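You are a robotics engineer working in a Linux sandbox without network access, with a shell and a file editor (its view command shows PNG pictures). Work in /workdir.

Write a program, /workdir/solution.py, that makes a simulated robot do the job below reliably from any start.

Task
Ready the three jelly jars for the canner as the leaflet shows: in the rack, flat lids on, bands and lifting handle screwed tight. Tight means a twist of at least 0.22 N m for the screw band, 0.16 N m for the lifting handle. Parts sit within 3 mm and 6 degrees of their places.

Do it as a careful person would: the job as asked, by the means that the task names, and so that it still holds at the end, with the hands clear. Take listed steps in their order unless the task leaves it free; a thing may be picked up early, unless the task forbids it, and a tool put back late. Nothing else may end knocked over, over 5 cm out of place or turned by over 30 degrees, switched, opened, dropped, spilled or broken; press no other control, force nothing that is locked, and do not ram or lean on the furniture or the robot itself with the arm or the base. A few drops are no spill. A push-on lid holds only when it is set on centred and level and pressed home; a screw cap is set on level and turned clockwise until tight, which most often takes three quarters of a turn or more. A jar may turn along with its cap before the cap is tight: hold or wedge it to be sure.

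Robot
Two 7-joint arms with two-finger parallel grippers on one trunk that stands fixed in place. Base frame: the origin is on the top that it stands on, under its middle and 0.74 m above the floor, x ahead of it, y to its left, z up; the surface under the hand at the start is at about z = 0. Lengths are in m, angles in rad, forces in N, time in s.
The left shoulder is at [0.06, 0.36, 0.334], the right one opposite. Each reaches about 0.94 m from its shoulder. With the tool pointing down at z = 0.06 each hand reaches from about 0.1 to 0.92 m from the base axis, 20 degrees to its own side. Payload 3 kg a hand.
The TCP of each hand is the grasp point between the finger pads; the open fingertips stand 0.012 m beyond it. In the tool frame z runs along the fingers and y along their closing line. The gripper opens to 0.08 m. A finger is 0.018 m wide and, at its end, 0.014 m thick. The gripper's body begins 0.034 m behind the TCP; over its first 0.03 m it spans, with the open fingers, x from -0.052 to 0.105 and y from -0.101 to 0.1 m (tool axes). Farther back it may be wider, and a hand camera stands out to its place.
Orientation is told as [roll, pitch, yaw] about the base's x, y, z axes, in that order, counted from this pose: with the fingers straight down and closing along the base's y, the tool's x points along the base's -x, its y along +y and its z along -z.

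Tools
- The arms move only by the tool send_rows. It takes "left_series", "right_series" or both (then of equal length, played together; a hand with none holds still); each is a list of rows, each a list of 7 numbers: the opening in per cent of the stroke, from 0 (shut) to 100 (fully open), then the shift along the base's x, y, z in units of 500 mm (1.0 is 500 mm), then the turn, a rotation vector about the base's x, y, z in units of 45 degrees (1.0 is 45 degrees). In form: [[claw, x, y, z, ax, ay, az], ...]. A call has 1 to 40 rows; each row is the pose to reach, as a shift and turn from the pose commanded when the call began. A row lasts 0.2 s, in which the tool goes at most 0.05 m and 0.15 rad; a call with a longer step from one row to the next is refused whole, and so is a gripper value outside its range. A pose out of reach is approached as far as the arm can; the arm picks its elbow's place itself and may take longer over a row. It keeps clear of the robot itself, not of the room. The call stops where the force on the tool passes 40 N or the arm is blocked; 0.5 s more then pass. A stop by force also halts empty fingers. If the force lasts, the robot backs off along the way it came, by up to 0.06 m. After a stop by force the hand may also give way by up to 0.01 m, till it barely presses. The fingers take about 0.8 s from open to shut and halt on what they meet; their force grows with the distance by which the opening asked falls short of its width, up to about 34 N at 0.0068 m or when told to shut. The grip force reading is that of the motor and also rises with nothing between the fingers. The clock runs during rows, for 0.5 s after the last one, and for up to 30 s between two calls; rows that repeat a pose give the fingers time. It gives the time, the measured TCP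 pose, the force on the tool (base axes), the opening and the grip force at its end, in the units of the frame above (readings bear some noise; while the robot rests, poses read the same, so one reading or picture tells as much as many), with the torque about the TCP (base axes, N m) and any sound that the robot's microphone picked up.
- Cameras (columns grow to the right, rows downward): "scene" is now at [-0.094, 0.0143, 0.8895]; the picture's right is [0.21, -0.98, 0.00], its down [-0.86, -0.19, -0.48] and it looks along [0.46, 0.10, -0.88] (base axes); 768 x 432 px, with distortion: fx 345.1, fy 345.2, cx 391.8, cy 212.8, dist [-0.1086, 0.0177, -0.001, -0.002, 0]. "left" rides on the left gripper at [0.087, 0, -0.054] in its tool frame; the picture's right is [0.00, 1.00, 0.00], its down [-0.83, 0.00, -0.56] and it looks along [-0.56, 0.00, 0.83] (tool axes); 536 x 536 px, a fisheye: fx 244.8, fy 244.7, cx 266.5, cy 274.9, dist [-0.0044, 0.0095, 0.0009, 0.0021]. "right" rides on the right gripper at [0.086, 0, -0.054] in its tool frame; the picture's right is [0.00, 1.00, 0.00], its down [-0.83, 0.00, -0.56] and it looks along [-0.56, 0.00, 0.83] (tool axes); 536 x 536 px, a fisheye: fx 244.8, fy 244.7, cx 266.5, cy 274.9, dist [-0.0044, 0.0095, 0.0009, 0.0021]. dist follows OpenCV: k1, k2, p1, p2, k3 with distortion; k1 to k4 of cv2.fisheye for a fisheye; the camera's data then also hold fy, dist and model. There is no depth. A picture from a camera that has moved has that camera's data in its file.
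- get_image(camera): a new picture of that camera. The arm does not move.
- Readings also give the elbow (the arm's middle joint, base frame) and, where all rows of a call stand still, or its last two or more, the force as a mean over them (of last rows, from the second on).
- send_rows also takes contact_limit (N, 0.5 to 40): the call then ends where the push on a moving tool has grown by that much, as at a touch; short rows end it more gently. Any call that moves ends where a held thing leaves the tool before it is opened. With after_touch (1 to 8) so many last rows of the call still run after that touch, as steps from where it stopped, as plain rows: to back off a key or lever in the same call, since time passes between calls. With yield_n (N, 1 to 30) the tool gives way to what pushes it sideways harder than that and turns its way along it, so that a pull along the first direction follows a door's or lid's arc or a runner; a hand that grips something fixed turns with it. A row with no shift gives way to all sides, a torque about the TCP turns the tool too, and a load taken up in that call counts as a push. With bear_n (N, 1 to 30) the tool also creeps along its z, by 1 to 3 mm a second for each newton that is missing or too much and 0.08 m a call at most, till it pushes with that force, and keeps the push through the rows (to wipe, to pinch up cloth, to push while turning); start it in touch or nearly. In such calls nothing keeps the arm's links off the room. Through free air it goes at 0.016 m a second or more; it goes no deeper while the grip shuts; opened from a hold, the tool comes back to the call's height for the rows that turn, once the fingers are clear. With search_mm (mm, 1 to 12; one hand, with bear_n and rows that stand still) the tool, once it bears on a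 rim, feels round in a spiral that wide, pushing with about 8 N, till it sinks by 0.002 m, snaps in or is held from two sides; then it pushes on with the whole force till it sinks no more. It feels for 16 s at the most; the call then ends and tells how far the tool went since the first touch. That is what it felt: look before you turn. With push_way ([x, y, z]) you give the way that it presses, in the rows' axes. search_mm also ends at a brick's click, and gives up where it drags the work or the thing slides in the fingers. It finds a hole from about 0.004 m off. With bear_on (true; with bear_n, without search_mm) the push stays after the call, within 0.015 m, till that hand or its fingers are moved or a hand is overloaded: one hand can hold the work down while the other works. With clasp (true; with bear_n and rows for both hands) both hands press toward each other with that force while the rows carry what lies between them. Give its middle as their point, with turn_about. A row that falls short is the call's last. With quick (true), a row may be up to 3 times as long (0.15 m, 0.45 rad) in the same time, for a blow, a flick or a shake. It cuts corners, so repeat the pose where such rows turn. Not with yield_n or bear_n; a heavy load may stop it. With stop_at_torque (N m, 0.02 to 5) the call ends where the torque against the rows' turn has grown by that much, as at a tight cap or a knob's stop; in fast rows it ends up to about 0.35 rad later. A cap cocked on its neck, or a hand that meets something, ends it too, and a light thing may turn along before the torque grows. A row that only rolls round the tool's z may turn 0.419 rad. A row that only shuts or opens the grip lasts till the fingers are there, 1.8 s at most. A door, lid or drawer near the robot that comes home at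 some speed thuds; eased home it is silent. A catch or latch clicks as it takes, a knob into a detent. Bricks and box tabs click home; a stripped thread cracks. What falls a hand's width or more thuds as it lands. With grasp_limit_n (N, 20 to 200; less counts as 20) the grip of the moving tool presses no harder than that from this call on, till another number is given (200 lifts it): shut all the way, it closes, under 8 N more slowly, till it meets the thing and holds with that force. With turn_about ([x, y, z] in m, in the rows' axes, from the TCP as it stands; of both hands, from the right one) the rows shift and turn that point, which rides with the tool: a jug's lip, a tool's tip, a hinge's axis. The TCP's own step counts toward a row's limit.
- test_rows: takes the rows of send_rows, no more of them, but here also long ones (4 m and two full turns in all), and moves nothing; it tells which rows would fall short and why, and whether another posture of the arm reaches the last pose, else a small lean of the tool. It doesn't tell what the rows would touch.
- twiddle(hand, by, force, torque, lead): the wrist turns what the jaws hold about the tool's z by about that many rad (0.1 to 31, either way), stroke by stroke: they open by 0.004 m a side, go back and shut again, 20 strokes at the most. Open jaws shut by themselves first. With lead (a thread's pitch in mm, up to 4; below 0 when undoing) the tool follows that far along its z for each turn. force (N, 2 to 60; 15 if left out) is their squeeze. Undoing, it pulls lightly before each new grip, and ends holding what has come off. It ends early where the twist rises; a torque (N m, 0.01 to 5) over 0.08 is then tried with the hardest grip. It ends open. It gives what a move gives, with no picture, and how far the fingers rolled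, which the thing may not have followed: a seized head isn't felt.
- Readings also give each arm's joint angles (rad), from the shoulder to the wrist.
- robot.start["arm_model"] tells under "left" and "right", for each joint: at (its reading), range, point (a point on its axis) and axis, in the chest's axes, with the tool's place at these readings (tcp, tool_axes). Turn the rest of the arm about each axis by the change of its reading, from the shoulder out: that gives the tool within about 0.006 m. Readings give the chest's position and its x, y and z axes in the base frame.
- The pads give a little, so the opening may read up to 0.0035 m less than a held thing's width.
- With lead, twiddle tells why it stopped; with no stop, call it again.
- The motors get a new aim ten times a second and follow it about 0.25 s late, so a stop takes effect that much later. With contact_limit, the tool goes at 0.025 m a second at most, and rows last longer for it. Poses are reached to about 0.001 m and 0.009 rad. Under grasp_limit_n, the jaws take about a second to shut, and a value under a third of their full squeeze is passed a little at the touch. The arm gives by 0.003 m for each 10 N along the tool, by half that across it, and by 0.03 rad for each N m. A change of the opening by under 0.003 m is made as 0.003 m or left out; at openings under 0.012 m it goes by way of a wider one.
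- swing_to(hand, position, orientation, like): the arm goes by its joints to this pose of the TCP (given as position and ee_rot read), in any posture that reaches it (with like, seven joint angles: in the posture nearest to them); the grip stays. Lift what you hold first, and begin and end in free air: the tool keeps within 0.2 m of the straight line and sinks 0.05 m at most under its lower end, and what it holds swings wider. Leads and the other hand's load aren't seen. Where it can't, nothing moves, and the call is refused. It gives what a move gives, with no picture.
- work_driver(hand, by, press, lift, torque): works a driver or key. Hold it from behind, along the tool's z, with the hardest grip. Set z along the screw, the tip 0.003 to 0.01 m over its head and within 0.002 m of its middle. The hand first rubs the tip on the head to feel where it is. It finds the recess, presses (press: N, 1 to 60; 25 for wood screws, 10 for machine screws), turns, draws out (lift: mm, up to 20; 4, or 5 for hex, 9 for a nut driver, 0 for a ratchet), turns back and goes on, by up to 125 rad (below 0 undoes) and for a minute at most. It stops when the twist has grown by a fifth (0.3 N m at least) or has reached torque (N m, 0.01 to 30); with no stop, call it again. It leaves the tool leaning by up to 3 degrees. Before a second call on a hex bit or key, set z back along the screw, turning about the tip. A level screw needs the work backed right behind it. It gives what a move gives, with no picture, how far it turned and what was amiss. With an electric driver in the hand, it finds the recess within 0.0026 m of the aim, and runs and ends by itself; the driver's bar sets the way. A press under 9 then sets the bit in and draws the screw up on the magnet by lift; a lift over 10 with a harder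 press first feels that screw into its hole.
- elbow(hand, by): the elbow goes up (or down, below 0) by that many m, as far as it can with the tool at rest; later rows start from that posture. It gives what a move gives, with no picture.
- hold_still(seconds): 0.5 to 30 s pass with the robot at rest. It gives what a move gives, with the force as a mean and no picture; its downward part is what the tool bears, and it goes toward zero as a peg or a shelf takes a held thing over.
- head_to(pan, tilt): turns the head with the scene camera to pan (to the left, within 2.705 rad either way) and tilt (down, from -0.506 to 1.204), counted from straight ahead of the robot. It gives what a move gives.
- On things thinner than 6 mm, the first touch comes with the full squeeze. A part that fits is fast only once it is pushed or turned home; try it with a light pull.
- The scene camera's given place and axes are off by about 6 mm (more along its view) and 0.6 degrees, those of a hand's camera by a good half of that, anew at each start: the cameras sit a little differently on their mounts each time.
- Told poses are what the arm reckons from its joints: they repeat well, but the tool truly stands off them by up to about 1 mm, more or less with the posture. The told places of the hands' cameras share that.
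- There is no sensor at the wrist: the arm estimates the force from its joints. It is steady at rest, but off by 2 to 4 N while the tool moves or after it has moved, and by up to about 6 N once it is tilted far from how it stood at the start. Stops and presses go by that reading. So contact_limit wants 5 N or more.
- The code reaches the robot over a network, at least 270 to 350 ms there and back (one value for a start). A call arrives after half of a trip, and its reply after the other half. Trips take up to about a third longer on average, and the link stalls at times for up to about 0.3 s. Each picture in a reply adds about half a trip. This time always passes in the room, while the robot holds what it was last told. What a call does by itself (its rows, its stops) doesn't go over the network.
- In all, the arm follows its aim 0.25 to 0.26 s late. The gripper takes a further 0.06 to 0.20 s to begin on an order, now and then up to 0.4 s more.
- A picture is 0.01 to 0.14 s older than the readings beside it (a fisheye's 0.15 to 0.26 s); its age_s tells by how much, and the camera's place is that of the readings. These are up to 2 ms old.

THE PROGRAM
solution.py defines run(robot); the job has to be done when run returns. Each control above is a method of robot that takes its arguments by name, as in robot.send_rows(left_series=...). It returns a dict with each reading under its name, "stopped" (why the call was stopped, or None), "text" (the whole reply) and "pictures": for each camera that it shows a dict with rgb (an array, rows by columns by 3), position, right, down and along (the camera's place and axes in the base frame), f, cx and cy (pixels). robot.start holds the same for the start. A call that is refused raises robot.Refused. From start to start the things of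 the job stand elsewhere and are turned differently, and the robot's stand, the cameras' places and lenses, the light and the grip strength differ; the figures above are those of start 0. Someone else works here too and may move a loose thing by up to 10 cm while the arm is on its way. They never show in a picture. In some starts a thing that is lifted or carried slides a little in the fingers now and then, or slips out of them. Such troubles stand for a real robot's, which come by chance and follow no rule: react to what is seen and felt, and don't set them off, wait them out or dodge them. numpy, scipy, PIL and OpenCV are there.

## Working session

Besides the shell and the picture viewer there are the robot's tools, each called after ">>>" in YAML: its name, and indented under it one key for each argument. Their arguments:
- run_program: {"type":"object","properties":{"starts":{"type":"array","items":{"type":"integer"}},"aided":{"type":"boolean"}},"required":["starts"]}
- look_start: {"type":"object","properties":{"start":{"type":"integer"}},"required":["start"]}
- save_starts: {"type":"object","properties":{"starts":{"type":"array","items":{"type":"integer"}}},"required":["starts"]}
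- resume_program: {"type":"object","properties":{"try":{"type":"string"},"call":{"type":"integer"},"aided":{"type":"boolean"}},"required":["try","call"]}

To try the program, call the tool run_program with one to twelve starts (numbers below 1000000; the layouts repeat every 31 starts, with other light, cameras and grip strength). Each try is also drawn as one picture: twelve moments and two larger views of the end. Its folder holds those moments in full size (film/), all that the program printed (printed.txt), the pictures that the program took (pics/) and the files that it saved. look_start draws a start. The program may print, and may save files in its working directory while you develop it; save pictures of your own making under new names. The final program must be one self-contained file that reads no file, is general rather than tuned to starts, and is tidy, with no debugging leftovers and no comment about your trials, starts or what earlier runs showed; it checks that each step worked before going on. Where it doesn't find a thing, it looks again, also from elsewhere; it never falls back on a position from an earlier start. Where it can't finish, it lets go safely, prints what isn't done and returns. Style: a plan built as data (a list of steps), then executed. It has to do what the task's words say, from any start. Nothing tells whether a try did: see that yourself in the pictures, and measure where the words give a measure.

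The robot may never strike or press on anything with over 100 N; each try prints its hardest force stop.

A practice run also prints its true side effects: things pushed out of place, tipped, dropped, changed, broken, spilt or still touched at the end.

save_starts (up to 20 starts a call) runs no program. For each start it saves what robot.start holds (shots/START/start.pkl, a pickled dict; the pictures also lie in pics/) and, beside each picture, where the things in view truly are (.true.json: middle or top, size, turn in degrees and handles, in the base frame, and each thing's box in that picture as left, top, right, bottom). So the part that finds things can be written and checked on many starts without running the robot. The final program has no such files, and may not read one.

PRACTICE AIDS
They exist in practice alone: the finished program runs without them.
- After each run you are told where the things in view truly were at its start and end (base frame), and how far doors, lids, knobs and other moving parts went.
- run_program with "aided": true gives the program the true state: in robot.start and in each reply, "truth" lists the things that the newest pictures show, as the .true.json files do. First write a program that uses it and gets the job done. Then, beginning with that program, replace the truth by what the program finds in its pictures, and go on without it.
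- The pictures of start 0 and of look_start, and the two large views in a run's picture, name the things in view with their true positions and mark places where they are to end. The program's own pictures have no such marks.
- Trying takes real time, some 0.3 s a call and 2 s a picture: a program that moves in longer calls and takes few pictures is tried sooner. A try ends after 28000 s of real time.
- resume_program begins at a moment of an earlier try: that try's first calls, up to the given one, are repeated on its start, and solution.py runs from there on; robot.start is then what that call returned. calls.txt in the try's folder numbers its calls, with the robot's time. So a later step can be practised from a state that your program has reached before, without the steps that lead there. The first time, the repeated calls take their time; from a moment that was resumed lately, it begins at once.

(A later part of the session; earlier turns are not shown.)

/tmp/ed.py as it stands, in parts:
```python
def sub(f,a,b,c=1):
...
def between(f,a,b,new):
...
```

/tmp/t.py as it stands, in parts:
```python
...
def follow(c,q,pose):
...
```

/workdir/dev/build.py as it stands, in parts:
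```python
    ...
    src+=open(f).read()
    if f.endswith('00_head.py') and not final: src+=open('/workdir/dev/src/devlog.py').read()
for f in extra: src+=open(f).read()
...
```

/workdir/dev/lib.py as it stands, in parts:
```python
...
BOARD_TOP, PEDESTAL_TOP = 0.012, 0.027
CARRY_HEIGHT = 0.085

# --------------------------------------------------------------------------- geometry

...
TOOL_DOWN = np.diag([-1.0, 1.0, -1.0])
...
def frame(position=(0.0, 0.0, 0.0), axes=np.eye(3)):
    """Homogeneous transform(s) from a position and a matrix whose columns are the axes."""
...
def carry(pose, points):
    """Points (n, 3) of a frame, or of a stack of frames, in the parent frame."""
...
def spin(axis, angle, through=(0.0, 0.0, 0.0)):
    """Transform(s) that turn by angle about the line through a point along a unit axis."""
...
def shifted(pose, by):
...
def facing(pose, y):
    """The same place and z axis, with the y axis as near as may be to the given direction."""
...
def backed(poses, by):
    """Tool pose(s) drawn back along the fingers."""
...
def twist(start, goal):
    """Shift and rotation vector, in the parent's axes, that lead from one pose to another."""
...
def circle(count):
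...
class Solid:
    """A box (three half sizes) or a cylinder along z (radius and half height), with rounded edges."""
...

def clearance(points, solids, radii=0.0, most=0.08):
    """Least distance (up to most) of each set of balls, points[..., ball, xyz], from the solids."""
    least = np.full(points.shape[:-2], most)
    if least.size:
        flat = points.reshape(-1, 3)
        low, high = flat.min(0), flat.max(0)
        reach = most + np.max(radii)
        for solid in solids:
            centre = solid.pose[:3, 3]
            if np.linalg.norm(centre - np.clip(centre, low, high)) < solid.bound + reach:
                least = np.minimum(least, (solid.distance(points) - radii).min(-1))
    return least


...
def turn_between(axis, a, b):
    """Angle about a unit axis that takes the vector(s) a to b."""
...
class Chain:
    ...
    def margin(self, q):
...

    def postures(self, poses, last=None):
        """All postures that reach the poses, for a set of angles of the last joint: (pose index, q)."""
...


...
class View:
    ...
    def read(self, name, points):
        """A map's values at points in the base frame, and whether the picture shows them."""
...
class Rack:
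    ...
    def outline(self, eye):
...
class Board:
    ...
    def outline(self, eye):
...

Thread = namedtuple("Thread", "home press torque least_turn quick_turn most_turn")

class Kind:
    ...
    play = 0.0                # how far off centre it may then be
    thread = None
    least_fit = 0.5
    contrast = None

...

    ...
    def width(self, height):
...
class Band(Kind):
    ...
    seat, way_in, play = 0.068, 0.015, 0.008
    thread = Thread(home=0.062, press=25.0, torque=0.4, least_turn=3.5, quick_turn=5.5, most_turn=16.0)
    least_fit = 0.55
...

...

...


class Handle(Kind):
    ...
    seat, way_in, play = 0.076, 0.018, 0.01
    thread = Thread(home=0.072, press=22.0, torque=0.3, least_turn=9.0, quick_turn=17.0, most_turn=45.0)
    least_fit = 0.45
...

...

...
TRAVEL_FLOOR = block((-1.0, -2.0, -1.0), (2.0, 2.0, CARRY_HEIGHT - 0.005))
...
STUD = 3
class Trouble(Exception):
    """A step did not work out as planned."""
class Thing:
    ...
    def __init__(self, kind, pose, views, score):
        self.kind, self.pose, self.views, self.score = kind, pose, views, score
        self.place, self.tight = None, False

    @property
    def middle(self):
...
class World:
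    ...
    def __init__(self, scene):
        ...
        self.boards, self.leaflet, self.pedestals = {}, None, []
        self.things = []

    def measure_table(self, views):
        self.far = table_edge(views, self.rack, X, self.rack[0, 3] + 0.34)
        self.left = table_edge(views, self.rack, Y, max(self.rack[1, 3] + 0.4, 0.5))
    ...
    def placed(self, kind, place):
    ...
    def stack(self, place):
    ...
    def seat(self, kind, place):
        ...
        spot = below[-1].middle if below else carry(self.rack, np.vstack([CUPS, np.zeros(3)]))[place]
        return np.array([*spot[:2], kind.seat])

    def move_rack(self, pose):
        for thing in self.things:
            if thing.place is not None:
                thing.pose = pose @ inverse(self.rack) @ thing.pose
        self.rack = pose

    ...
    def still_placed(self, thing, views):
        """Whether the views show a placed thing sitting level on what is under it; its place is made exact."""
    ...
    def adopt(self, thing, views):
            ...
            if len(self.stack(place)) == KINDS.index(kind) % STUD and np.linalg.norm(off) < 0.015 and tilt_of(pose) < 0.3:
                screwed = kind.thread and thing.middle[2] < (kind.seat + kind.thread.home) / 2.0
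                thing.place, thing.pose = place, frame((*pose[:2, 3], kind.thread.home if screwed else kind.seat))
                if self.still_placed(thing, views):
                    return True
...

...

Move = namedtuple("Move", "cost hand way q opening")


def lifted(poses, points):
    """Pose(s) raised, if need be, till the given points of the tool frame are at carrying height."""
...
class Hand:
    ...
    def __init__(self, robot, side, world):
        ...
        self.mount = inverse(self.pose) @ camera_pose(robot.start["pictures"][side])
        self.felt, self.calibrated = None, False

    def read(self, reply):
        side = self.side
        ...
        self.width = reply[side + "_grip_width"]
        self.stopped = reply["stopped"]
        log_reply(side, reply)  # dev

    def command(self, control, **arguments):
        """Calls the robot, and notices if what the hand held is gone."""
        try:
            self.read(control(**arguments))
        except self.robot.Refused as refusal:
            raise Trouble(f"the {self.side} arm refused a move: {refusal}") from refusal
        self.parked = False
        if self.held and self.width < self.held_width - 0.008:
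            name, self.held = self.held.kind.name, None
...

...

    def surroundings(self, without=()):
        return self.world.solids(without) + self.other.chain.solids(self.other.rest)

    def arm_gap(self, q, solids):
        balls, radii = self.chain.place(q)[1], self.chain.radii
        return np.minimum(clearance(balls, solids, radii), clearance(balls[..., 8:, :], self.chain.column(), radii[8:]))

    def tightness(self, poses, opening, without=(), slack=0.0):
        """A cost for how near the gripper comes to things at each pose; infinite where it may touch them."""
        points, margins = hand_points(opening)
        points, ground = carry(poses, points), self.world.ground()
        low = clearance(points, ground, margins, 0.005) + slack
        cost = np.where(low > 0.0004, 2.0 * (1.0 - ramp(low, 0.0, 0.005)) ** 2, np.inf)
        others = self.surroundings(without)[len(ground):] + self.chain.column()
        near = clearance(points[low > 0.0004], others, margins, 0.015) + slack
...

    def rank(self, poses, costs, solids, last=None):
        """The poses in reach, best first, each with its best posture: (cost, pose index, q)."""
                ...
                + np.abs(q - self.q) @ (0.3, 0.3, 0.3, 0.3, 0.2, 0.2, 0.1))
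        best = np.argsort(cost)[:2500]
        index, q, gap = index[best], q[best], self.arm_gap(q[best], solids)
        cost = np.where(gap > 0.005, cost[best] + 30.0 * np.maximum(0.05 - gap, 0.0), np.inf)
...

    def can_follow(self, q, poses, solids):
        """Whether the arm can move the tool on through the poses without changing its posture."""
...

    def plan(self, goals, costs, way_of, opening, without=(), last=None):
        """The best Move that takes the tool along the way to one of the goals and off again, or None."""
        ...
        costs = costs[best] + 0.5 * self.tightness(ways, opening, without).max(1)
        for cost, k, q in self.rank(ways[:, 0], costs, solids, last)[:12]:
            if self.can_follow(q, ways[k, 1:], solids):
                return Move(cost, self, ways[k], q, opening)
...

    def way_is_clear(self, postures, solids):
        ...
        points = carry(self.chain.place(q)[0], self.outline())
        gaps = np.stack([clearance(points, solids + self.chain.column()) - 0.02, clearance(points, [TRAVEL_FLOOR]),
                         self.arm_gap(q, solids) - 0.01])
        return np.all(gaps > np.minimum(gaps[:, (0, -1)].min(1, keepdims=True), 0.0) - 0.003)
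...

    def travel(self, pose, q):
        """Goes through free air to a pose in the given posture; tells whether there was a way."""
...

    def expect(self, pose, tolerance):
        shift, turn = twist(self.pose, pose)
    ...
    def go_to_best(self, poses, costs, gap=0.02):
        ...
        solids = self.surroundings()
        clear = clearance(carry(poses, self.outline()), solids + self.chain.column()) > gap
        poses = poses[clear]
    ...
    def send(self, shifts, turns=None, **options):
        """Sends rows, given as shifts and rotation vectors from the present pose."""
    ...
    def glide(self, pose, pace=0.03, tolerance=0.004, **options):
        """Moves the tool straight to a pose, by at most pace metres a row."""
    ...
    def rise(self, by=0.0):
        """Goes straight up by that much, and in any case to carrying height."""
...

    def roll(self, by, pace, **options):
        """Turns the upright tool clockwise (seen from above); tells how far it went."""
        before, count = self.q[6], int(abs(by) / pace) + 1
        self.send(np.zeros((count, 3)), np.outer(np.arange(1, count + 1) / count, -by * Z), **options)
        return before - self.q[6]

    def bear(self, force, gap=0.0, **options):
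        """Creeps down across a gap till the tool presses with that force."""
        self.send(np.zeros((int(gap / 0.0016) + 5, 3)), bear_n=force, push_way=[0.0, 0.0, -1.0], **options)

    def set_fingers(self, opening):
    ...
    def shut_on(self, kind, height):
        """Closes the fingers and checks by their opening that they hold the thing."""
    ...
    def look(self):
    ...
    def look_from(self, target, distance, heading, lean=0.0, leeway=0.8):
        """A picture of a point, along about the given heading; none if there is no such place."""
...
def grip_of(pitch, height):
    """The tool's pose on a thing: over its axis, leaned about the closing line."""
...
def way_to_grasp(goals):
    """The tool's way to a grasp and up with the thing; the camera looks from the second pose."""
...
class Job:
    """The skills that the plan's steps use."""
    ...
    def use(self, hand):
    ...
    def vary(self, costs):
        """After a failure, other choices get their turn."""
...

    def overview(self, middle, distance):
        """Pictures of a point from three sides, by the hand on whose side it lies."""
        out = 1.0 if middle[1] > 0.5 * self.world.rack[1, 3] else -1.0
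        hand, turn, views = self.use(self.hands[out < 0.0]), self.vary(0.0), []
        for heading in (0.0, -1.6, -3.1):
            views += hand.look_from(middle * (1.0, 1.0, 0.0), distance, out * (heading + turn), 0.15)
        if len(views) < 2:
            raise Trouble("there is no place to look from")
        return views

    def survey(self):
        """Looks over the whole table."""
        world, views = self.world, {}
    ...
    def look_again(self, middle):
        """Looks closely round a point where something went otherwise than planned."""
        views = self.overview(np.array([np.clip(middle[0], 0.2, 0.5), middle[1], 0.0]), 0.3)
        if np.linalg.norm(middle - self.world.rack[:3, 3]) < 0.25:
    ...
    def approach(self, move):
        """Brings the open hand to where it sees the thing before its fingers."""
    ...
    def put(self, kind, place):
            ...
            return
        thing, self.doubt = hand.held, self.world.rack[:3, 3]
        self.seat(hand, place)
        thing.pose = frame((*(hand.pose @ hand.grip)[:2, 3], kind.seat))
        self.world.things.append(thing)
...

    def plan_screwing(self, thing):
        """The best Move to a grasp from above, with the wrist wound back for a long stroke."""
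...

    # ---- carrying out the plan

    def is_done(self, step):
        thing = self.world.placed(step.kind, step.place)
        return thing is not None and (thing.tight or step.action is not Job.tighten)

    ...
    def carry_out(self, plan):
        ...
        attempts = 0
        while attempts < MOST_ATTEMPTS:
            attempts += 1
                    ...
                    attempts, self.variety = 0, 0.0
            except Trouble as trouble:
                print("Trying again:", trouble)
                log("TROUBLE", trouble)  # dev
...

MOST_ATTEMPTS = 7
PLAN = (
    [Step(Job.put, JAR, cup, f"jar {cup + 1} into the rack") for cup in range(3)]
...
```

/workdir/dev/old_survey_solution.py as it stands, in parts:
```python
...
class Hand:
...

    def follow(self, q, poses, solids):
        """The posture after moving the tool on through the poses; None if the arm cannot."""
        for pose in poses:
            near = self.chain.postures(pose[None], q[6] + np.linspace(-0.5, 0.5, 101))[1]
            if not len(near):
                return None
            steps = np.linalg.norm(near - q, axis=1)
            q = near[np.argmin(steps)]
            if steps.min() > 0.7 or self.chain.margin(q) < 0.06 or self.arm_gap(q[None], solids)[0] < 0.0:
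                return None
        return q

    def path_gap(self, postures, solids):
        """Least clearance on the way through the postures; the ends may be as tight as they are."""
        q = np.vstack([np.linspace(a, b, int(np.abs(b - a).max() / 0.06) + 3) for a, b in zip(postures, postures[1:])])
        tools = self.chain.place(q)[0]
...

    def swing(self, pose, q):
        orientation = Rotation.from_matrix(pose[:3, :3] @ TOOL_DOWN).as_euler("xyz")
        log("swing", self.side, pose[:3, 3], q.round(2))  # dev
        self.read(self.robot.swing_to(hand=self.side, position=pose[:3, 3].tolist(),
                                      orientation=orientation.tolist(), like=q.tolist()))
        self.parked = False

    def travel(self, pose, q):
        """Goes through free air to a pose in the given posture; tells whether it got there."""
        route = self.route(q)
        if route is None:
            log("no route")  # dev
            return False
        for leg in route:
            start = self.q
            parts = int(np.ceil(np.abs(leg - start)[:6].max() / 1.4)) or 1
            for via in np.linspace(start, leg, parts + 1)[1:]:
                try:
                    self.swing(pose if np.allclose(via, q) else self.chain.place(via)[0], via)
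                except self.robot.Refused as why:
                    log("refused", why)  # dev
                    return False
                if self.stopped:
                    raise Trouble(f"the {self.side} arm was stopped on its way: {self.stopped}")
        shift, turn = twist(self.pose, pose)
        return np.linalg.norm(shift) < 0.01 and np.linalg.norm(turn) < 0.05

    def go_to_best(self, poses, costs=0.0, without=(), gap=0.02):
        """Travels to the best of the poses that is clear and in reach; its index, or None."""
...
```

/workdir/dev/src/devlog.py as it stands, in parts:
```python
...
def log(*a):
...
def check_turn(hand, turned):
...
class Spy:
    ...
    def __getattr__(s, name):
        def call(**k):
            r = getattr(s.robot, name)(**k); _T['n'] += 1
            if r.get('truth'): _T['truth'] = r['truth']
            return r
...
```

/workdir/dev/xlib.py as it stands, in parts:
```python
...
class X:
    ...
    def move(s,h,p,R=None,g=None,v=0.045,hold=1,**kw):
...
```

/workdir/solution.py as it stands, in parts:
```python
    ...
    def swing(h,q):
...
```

```bash
cd /workdir; cat > /tmp/e1.py <<'EOF'
import sys; sys.path.insert(0,'/tmp')
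from ed import *
sub('10_geometry.py','''def clearance(points''','''def swollen(solids, by):
    return [Solid(solid.pose, solid.half, solid.rounding + by) for solid in solids]


def clearance(points''')
sub('20_arm.py','''    def postures(self, poses, last=None):''','''    def follow(self, q, pose):
        """The posture in which rows leave the arm at a nearby pose, moving its joints least; None if out of reach."""
        start = q
        for _ in range(6):
            links = np.array(self.links(q))
            tool = links[6] @ self.tool
            miss = np.concatenate(twist(tool, pose))
            if np.linalg.norm(miss) < 0.001:
                return q if np.linalg.norm(q - start) < 0.8 else None
            axes = (links[:, :3, :3] @ self.axis[..., None])[..., 0]
            levers = tool[:3, 3] - carry(links, self.point)[np.arange(7), np.arange(7)]
            q = q + np.linalg.pinv(np.vstack([np.cross(axes, levers).T, axes.T]), 0.005) @ miss
        return None

    def postures(self, poses, last=None):''')

f='50_hand.py'
sub(f,'''Move = namedtuple("Move", "cost hand way q opening")
''','''Move = namedtuple("Move", "cost hand way q opening")

ROLL_STEP = 0.2
''')
sub(f,'''        self.felt, self.calibrated = None, False
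''','''        self.felt, self.calibrated = None, False
        self.refused = []
''')
sub(f,'''        self.stopped = reply["stopped"]
''','''        self.stopped, self.clock = reply["stopped"], reply["clock"]
''')
sub(f,'''        try:
            self.read(control(**arguments))
        except self.robot.Refused as refusal:
            raise Trouble(f"the {self.side} arm refused a move: {refusal}") from refusal
''','''        self.read(control(**arguments))
''')
between(f,'''    def surroundings(''','''    def tightness(''','''    def surroundings(self, without=()):
        return self.world.solids(without) + swollen(self.other.chain.solids(self.other.rest), 0.015)

    def column(self):
        return swollen(self.chain.column(), 0.028)

    def arm_gap(self, q, solids):
        """The room that the links have, beyond the distance that the robot keeps from itself."""
        balls, radii = self.chain.place(q)[1], self.chain.radii
        others = solids + swollen(self.other.chain.solids(self.other.rest), 0.036)
        return np.minimum(clearance(balls, others, radii), clearance(balls[..., 8:, :], self.column(), radii[8:] + 0.008))

''')
sub(f,'''        others = self.surroundings(without)[len(ground):] + self.chain.column()''','''        others = self.surroundings(without)[len(ground):] + self.column()''')
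sub(f,'''        best = np.argsort(cost)[:2500]
''','''        for refused in self.refused:
            cost += 20.0 * (np.linalg.norm((q - refused)[:, :6], axis=1) < 0.4)
        best = np.argsort(cost)[:2500]
''')
between(f,'''    def can_follow(''','''    def plan(''','''    def follow(self, q, poses, solids):
        """The postures in which rows take the tool on through the poses, as far as the arm can go."""
        postures = []
        for pose in poses:
            q = self.chain.follow(q, pose)
            if q is None or self.chain.margin(q) < 0.06 or self.arm_gap(q[None], solids)[0] < 0.0:
                break
            postures.append(q)
        return postures

    def rolled(self, q, pose, sense, solids):
        """The postures through which the upright tool can turn clockwise (sense 1) or the other way (-1)."""
        return self.follow(q, spin(Z, -sense * ROLL_STEP * np.arange(1, 28), pose[:3, 3]) @ pose, solids)[:-1]

''')
sub(f,'''    def plan(self, goals, costs, way_of, opening, without=(), last=None):''','''    def plan(self, goals, costs, way_of, opening, without=()):''')
sub(f,'''self.rank(ways[:, 0], costs, solids, last)[:12]:
            if self.can_follow(q, ways[k, 1:], solids):''','''self.rank(ways[:, 0], costs, solids)[:12]:
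            if len(self.follow(q, ways[k], solids)) == len(ways[k]):''')
sub(f,'''clearance(points, solids + self.chain.column()) - 0.02, clearance(points, [TRAVEL_FLOOR]),
                         self.arm_gap(q, solids) - 0.01])''','''clearance(points, solids) - 0.02, clearance(points, [TRAVEL_FLOOR] + self.column()),
                         self.arm_gap(q, solids) - 0.01])''')
between(f,'''    def travel(''','''    def expect(''','''    def swing(self, pose, q):
        self.command(self.robot.swing_to, hand=self.side, position=pose[:3, 3].tolist(), like=q.tolist(),
                     orientation=Rotation.from_matrix(pose[:3, :3] @ TOOL_DOWN).as_euler("xyz").tolist())
        self.expect(pose, 0.01)

    def travel(self, pose, q):
        """Goes through free air to a pose in the given posture; tells whether there was a way."""
        route = self.route(q)
        log("route", self.side, pose[:3, 3], q.round(2), route and len(route))  # dev
        try:
            for leg in route or ():
                for via in np.linspace(self.q, leg, int(np.abs(leg - self.q)[:6].max() / 1.4) + 2)[1:]:
                    self.swing(pose if np.allclose(via, q) else self.chain.place(via)[0], via)
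        except self.robot.Refused:
            log("REFUSED", self.q.round(2), via.round(2))  # dev
            self.refused.append(q)
            self.leave_column()
            return False
        return route is not None

    def leave_column(self):
        """The robot starts no swing close by its own parts, so the hand goes forward from there."""
        points, ahead = self.outline(), shifted(self.pose, 0.03 * X + 0.01 * Z)
        near = clearance(carry(self.pose, points), self.column() + self.other.column()) < 0.02
        if near and clearance(carry(ahead, points), self.world.solids()) > 0.01:
            self.glide(ahead, tolerance=0.03)

''')
sub(f,'''        clear = clearance(carry(poses, self.outline()), solids + self.chain.column()) > gap''','''        clear = clearance(carry(poses, self.outline()), swollen(solids, gap) + self.column()) > 0.0''')
between(f,'''    def roll(''','''    def bear(''','''    def roll(self, by, pace, **options):
        """Turns the upright tool clockwise as seen from above, or back if by is below zero; tells how far it went."""
        before, count, sense = self.pose, int(abs(by) / pace) + 1, np.sign(by)
        self.send(np.zeros((count, 3)), np.outer(np.arange(1, count + 1) / count, -by * Z), **options)
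        return sense * (np.mod(turn_between(-sense * Z, before[:3, 0], self.pose[:3, 0]) + 0.3, 2.0 * np.pi) - 0.3)

    def room_to_roll(self, sense):
        return ROLL_STEP * len(self.rolled(self.q, self.pose, sense, self.world.room()))

''')

f='36_things.py'
sub(f,'''"home press torque least_turn quick_turn most_turn")''','''"home press turn")''')
sub(f,'''Thread(home=0.062, press=25.0, torque=0.4, least_turn=3.5, quick_turn=5.5, most_turn=16.0)''','''Thread(home=0.062, press=28.0, turn=7.9)''')
sub(f,'''Thread(home=0.072, press=22.0, torque=0.3, least_turn=9.0, quick_turn=17.0, most_turn=45.0)''','''Thread(home=0.072, press=22.0, turn=25.1)''')
sub(f,'''    thread = None
''','''    thread = None             # height of its middle when home, the press that holds its base still, the turn till home
''')

f='40_world.py'
sub(f,'''        self.place, self.tight = None, False
''','''        self.place = None
''')
sub(f,'''        self.things = []

''','''        self.things = []
        self.turned, self.tight = [0.0] * (STUD + 1), [False] * (STUD + 1)

''')
sub(f,'''        return np.array([*spot[:2], kind.seat])
''','''        return np.array([*spot[:2], kind.seat])

    def height(self, kind, place):
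        """How high a placed thing's middle is, by how far it has been screwed down."""
        thread = kind.thread
        return np.interp(self.turned[place], (0.0, thread.turn), (kind.seat, thread.home)) if thread else kind.seat
''')
sub(f,'''                screwed = kind.thread and thing.middle[2] < (kind.seat + kind.thread.home) / 2.0
                thing.place, thing.pose = place, frame((*pose[:2, 3], kind.thread.home if screwed else kind.seat))
''','''                thing.place, thing.pose = place, frame((*pose[:2, 3], self.height(kind, place)))
''')

f='60_job.py'
between(f,'''    def overview(''','''    def survey(''','''    def overview(self, middle, distance):
        """Pictures of a point from three sides, by the hand on whose side it lies."""
        out = 1.0 if middle[1] > 0.5 * self.world.rack[1, 3] else -1.0
        hand, turn, views = self.use(self.hands[out < 0.0]), self.vary(0.0), []
        for heading in out * (turn + np.array([0.0, -1.6, -3.1])):
            views += (hand.look_from(middle * (1.0, 1.0, 0.0), distance, heading, 0.15)
                      or hand.look_from(np.array([0.36, 0.8 * middle[1], 0.0]), 0.38, heading, 0.15))
        if len(views) < 2:
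            raise Trouble("there is no place to look from")
        return views

''')
sub(f,'''np.clip(middle[0], 0.2, 0.5)''','''np.clip(middle[0], 0.26, 0.48)''')
sub(f,'''        thing, self.doubt = hand.held, self.world.rack[:3, 3]
''','''        thing, self.doubt = hand.held, self.world.rack[:3, 3]
        self.world.turned[place], self.world.tight[place] = 0.0, False
''')
between(f,'''    def plan_screwing(''','''    # ---- carrying out the plan''','''    def screwing_moves(self, hand, thing, sense):
        """Moves to a grasp from above with the wrist wound back; the elbow swings in a stroke and needs room too."""
        kind, without = thing.kind, self.world.stack(thing.place)
        goals = frame(thing.middle) @ spin(Z, circle(48)) @ grip_of(0.0, kind.grips[0])
        opening, solids = kind.width(kind.grips[0]) + 0.014, hand.surroundings(without)
        if not np.isfinite(hand.tightness(goals, opening, without, 0.002)).all():
            return
        halfway = (hand.chain.low[6] + hand.chain.high[6]) / 2.0 + np.linspace(-0.06, 0.06, 13)
        for cost, k, q in hand.rank(goals, self.vary(np.zeros(len(goals))), solids, halfway)[:4]:
            back, ahead = (hand.rolled(q, goals[k], way, solids) for way in (-sense, sense))
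            stroke = np.array(back[::-1] + [q] + ahead)
            way = way_to_grasp(spin(Z, sense * ROLL_STEP * len(back), thing.middle) @ goals[k])
            above = hand.follow(stroke[0], way[2::-1], solids)
            if len(above) == 3 and len(stroke) > 8:
                cost += 2.0 * ROLL_STEP * (27 - len(stroke)) + 60.0 * max(0.05 - hand.arm_gap(stroke, solids).min(), 0.0)
                log("     screwing", hand.side, len(stroke), "%.1f" % cost, hand.arm_gap(stroke, solids).min(), stroke[0].round(2), stroke[-1].round(2))  # dev
                yield Move(cost, hand, way, above[-1], opening)

    def grasp_to_turn(self, thing, sense):
        """Takes hold of a placed band or handle from above and presses on it. Gives the hand."""
        kind = thing.kind
        moves = [move for hand in self.hands for move in self.screwing_moves(hand, thing, sense)]
        if not moves:
            raise Trouble(f"there is no room to turn the {kind.name}")
        hand = self.approach(min(moves, key=lambda move: move.cost + 2.0 * (move.hand is not self.hand)))
        if not self.world.still_placed(thing, [hand.look()]):
            raise Trouble(f"the {kind.name} does not sit in its place")
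        goal = facing(frame(thing.middle + kind.grips[0] * Z, TOOL_DOWN), hand.pose[:3, 1])
        hand.glide(backed(goal, 0.025))
        hand.glide(goal, 0.005, contact_limit=12.0)
        hand.shut_on(kind, kind.grips[0])
        hand.bear(kind.thread.press)
        return hand

    def release(self, hand, thing):
        thing.pose = frame((*hand.pose[:2, 3], self.world.height(thing.kind, thing.place)))
        hand.set_fingers(thing.kind.width(thing.kind.grips[0]) + 0.014)
        hand.rise(0.07)

    def stroke(self, hand, thing):
        """Turns as far as the arm can, slowly near home. Tells whether the twist stopped the hand twice running."""
        turned, place, thread = self.world.turned, thing.place, thing.kind.thread
        room, stops = hand.room_to_roll(1.0), 0
        for _ in range(8):
            free = 0.9 * thread.turn - turned[place]
            by, pace = (min(room, free), 0.2) if free > 0.3 and not stops else (min(room, 0.25 if stops else 1.9), 0.05)
            if by < 0.1:
                break
            went = hand.roll(by, pace, bear_n=thread.press, stop_at_torque=TWIST)
            turned[place], room = turned[place] + went, room - went
            check_turn(hand, turned[place])  # dev
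            if hand.stopped and "torque" not in hand.stopped:
                raise Trouble(f"turning the {thing.kind.name} was stopped: {hand.stopped}")
            stops = stops + 1 if hand.stopped else 0
            if stops == 2:
                return True
            if stops:
                hand.bear(thread.press)
                room = max(room, 0.15)
        return False

    def turn_back(self, thing):
        """Undoes a thread that binds before it is home, till it sits loose and level."""
        turned, place = self.world.turned, thing.place
        for _ in range(6):
            if turned[place] > -0.5:
                hand = self.grasp_to_turn(thing, -1.0)
                turned[place] += hand.roll(-min(hand.room_to_roll(-1.0), turned[place] + 1.0), 0.2, bear_n=12.0)
                self.release(hand, thing)
        turned[place] = 0.0

    def tighten(self, kind, place):
        """Step: the band or handle is screwed down, stroke by stroke, till the twist stops the hand."""
        world, thing = self.world, self.world.placed(kind, place)
        self.doubt, begun = thing.middle, world.turned[place]
        for _ in range(20):
            hand = self.grasp_to_turn(thing, 1.0)
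            stopped = self.stroke(hand, thing)
            self.release(hand, thing)
            if stopped or world.turned[place] > max(begun, kind.thread.turn) + 4.0:
                break
        if not stopped:
            raise Trouble(f"the {kind.name} does not come tight")
        if world.turned[place] < 0.75 * kind.thread.turn:
            self.turn_back(thing)
            raise Trouble(f"the {kind.name} bound before it was home")
        world.tight[place] = True
        if not world.still_placed(thing, [hand.look()]):
            raise Trouble(f"the {kind.name} does not show in its place")
        self.doubt = None

''')
sub(f,'''(thing.tight or step.action is not Job.tighten)''','''(self.world.tight[step.place] or step.action is not Job.tighten)''')
sub(f,'''        while attempts < MOST_ATTEMPTS:''','''        while attempts < MOST_ATTEMPTS and max(hand.clock for hand in self.hands) < MOST_SECONDS:''')
sub(f,'''            except Trouble as trouble:
                print("Trying again:", trouble)''','''            except (Trouble, self.robot.Refused) as trouble:
                print("Trying again:", trouble)''')
sub(f,'''            except Trouble as trouble:
                print("While clearing''','''            except (Trouble, self.robot.Refused) as trouble:
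                print("While clearing''')
sub(f,'''MOST_ATTEMPTS = 7
''','''MOST_ATTEMPTS, MOST_SECONDS = 7, 2400.0
MOST_SECONDS = 1400.0  # dev
''')
sub('05_const.py','''CARRY_HEIGHT = 0.085
''','''CARRY_HEIGHT = 0.085
TWIST = 0.3
''')
sub('devlog.py','''            if r.get('truth')''','''            if r.get('clock', 0) > 1700 or _T['n'] > 1500: raise SystemExit('budget')
            if r.get('truth')''')
EOF
python3 /tmp/e1.py && python3 dev/build.py dev/lib.py && python3 -c "import sys; sys.path.insert(0,'dev'); import lib"
```

```text
(no output)
```

```bash
cd /workdir; ls; ls dev dev/src; wc -l dev/src/*; cat /tmp/ed.py
```

```text
dev
pics
runs
shots
solution.py
start0
dev:
__pycache__
a.png
build.py
cal1.pkl
cal18.pkl
cal24.pkl
cal27.pkl
cal3.pkl
cal4.pkl
common.py
data.py
fake.py
kin.py
lg.sh
lib.py
mont.py
old_survey_solution.py
rv.py
sheet.py
sheet0.png
sheet12.png
sheet18.png
sheet24.png
sheet30.png
sheet6.png
solution_020.py
src
survey.py
t1.py
t2.py
t3.py
t4.py
t5.py
th.py
th2.py
xlib.py

dev/src:
00_head.py
05_const.py
10_geometry.py
20_arm.py
30_camera.py
32_fit.py
34_rack.py
35_table.py
36_things.py
40_world.py
50_hand.py
60_job.py
devlog.py
    10 dev/src/00_head.py
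    10 dev/src/05_const.py
   141 dev/src/10_geometry.py
   121 dev/src/20_arm.py
   140 dev/src/30_camera.py
   148 dev/src/32_fit.py
    99 dev/src/34_rack.py
    98 dev/src/35_table.py
   200 dev/src/36_things.py
   262 dev/src/40_world.py
   290 dev/src/50_hand.py
   460 dev/src/60_job.py
    38 dev/src/devlog.py
  2017 total
def sub(f,a,b,c=1):
    p='/workdir/dev/src/'+f; s=open(p).read(); assert a in s,(f,a); open(p,'w').write(s.replace(a,b,c))
def between(f,a,b,new):
    p='/workdir/dev/src/'+f; s=open(p).read(); i=s.index(a); j=s.index(b,i+1) if b else len(s); open(p,'w').write(s[:i]+new+s[j:])
```

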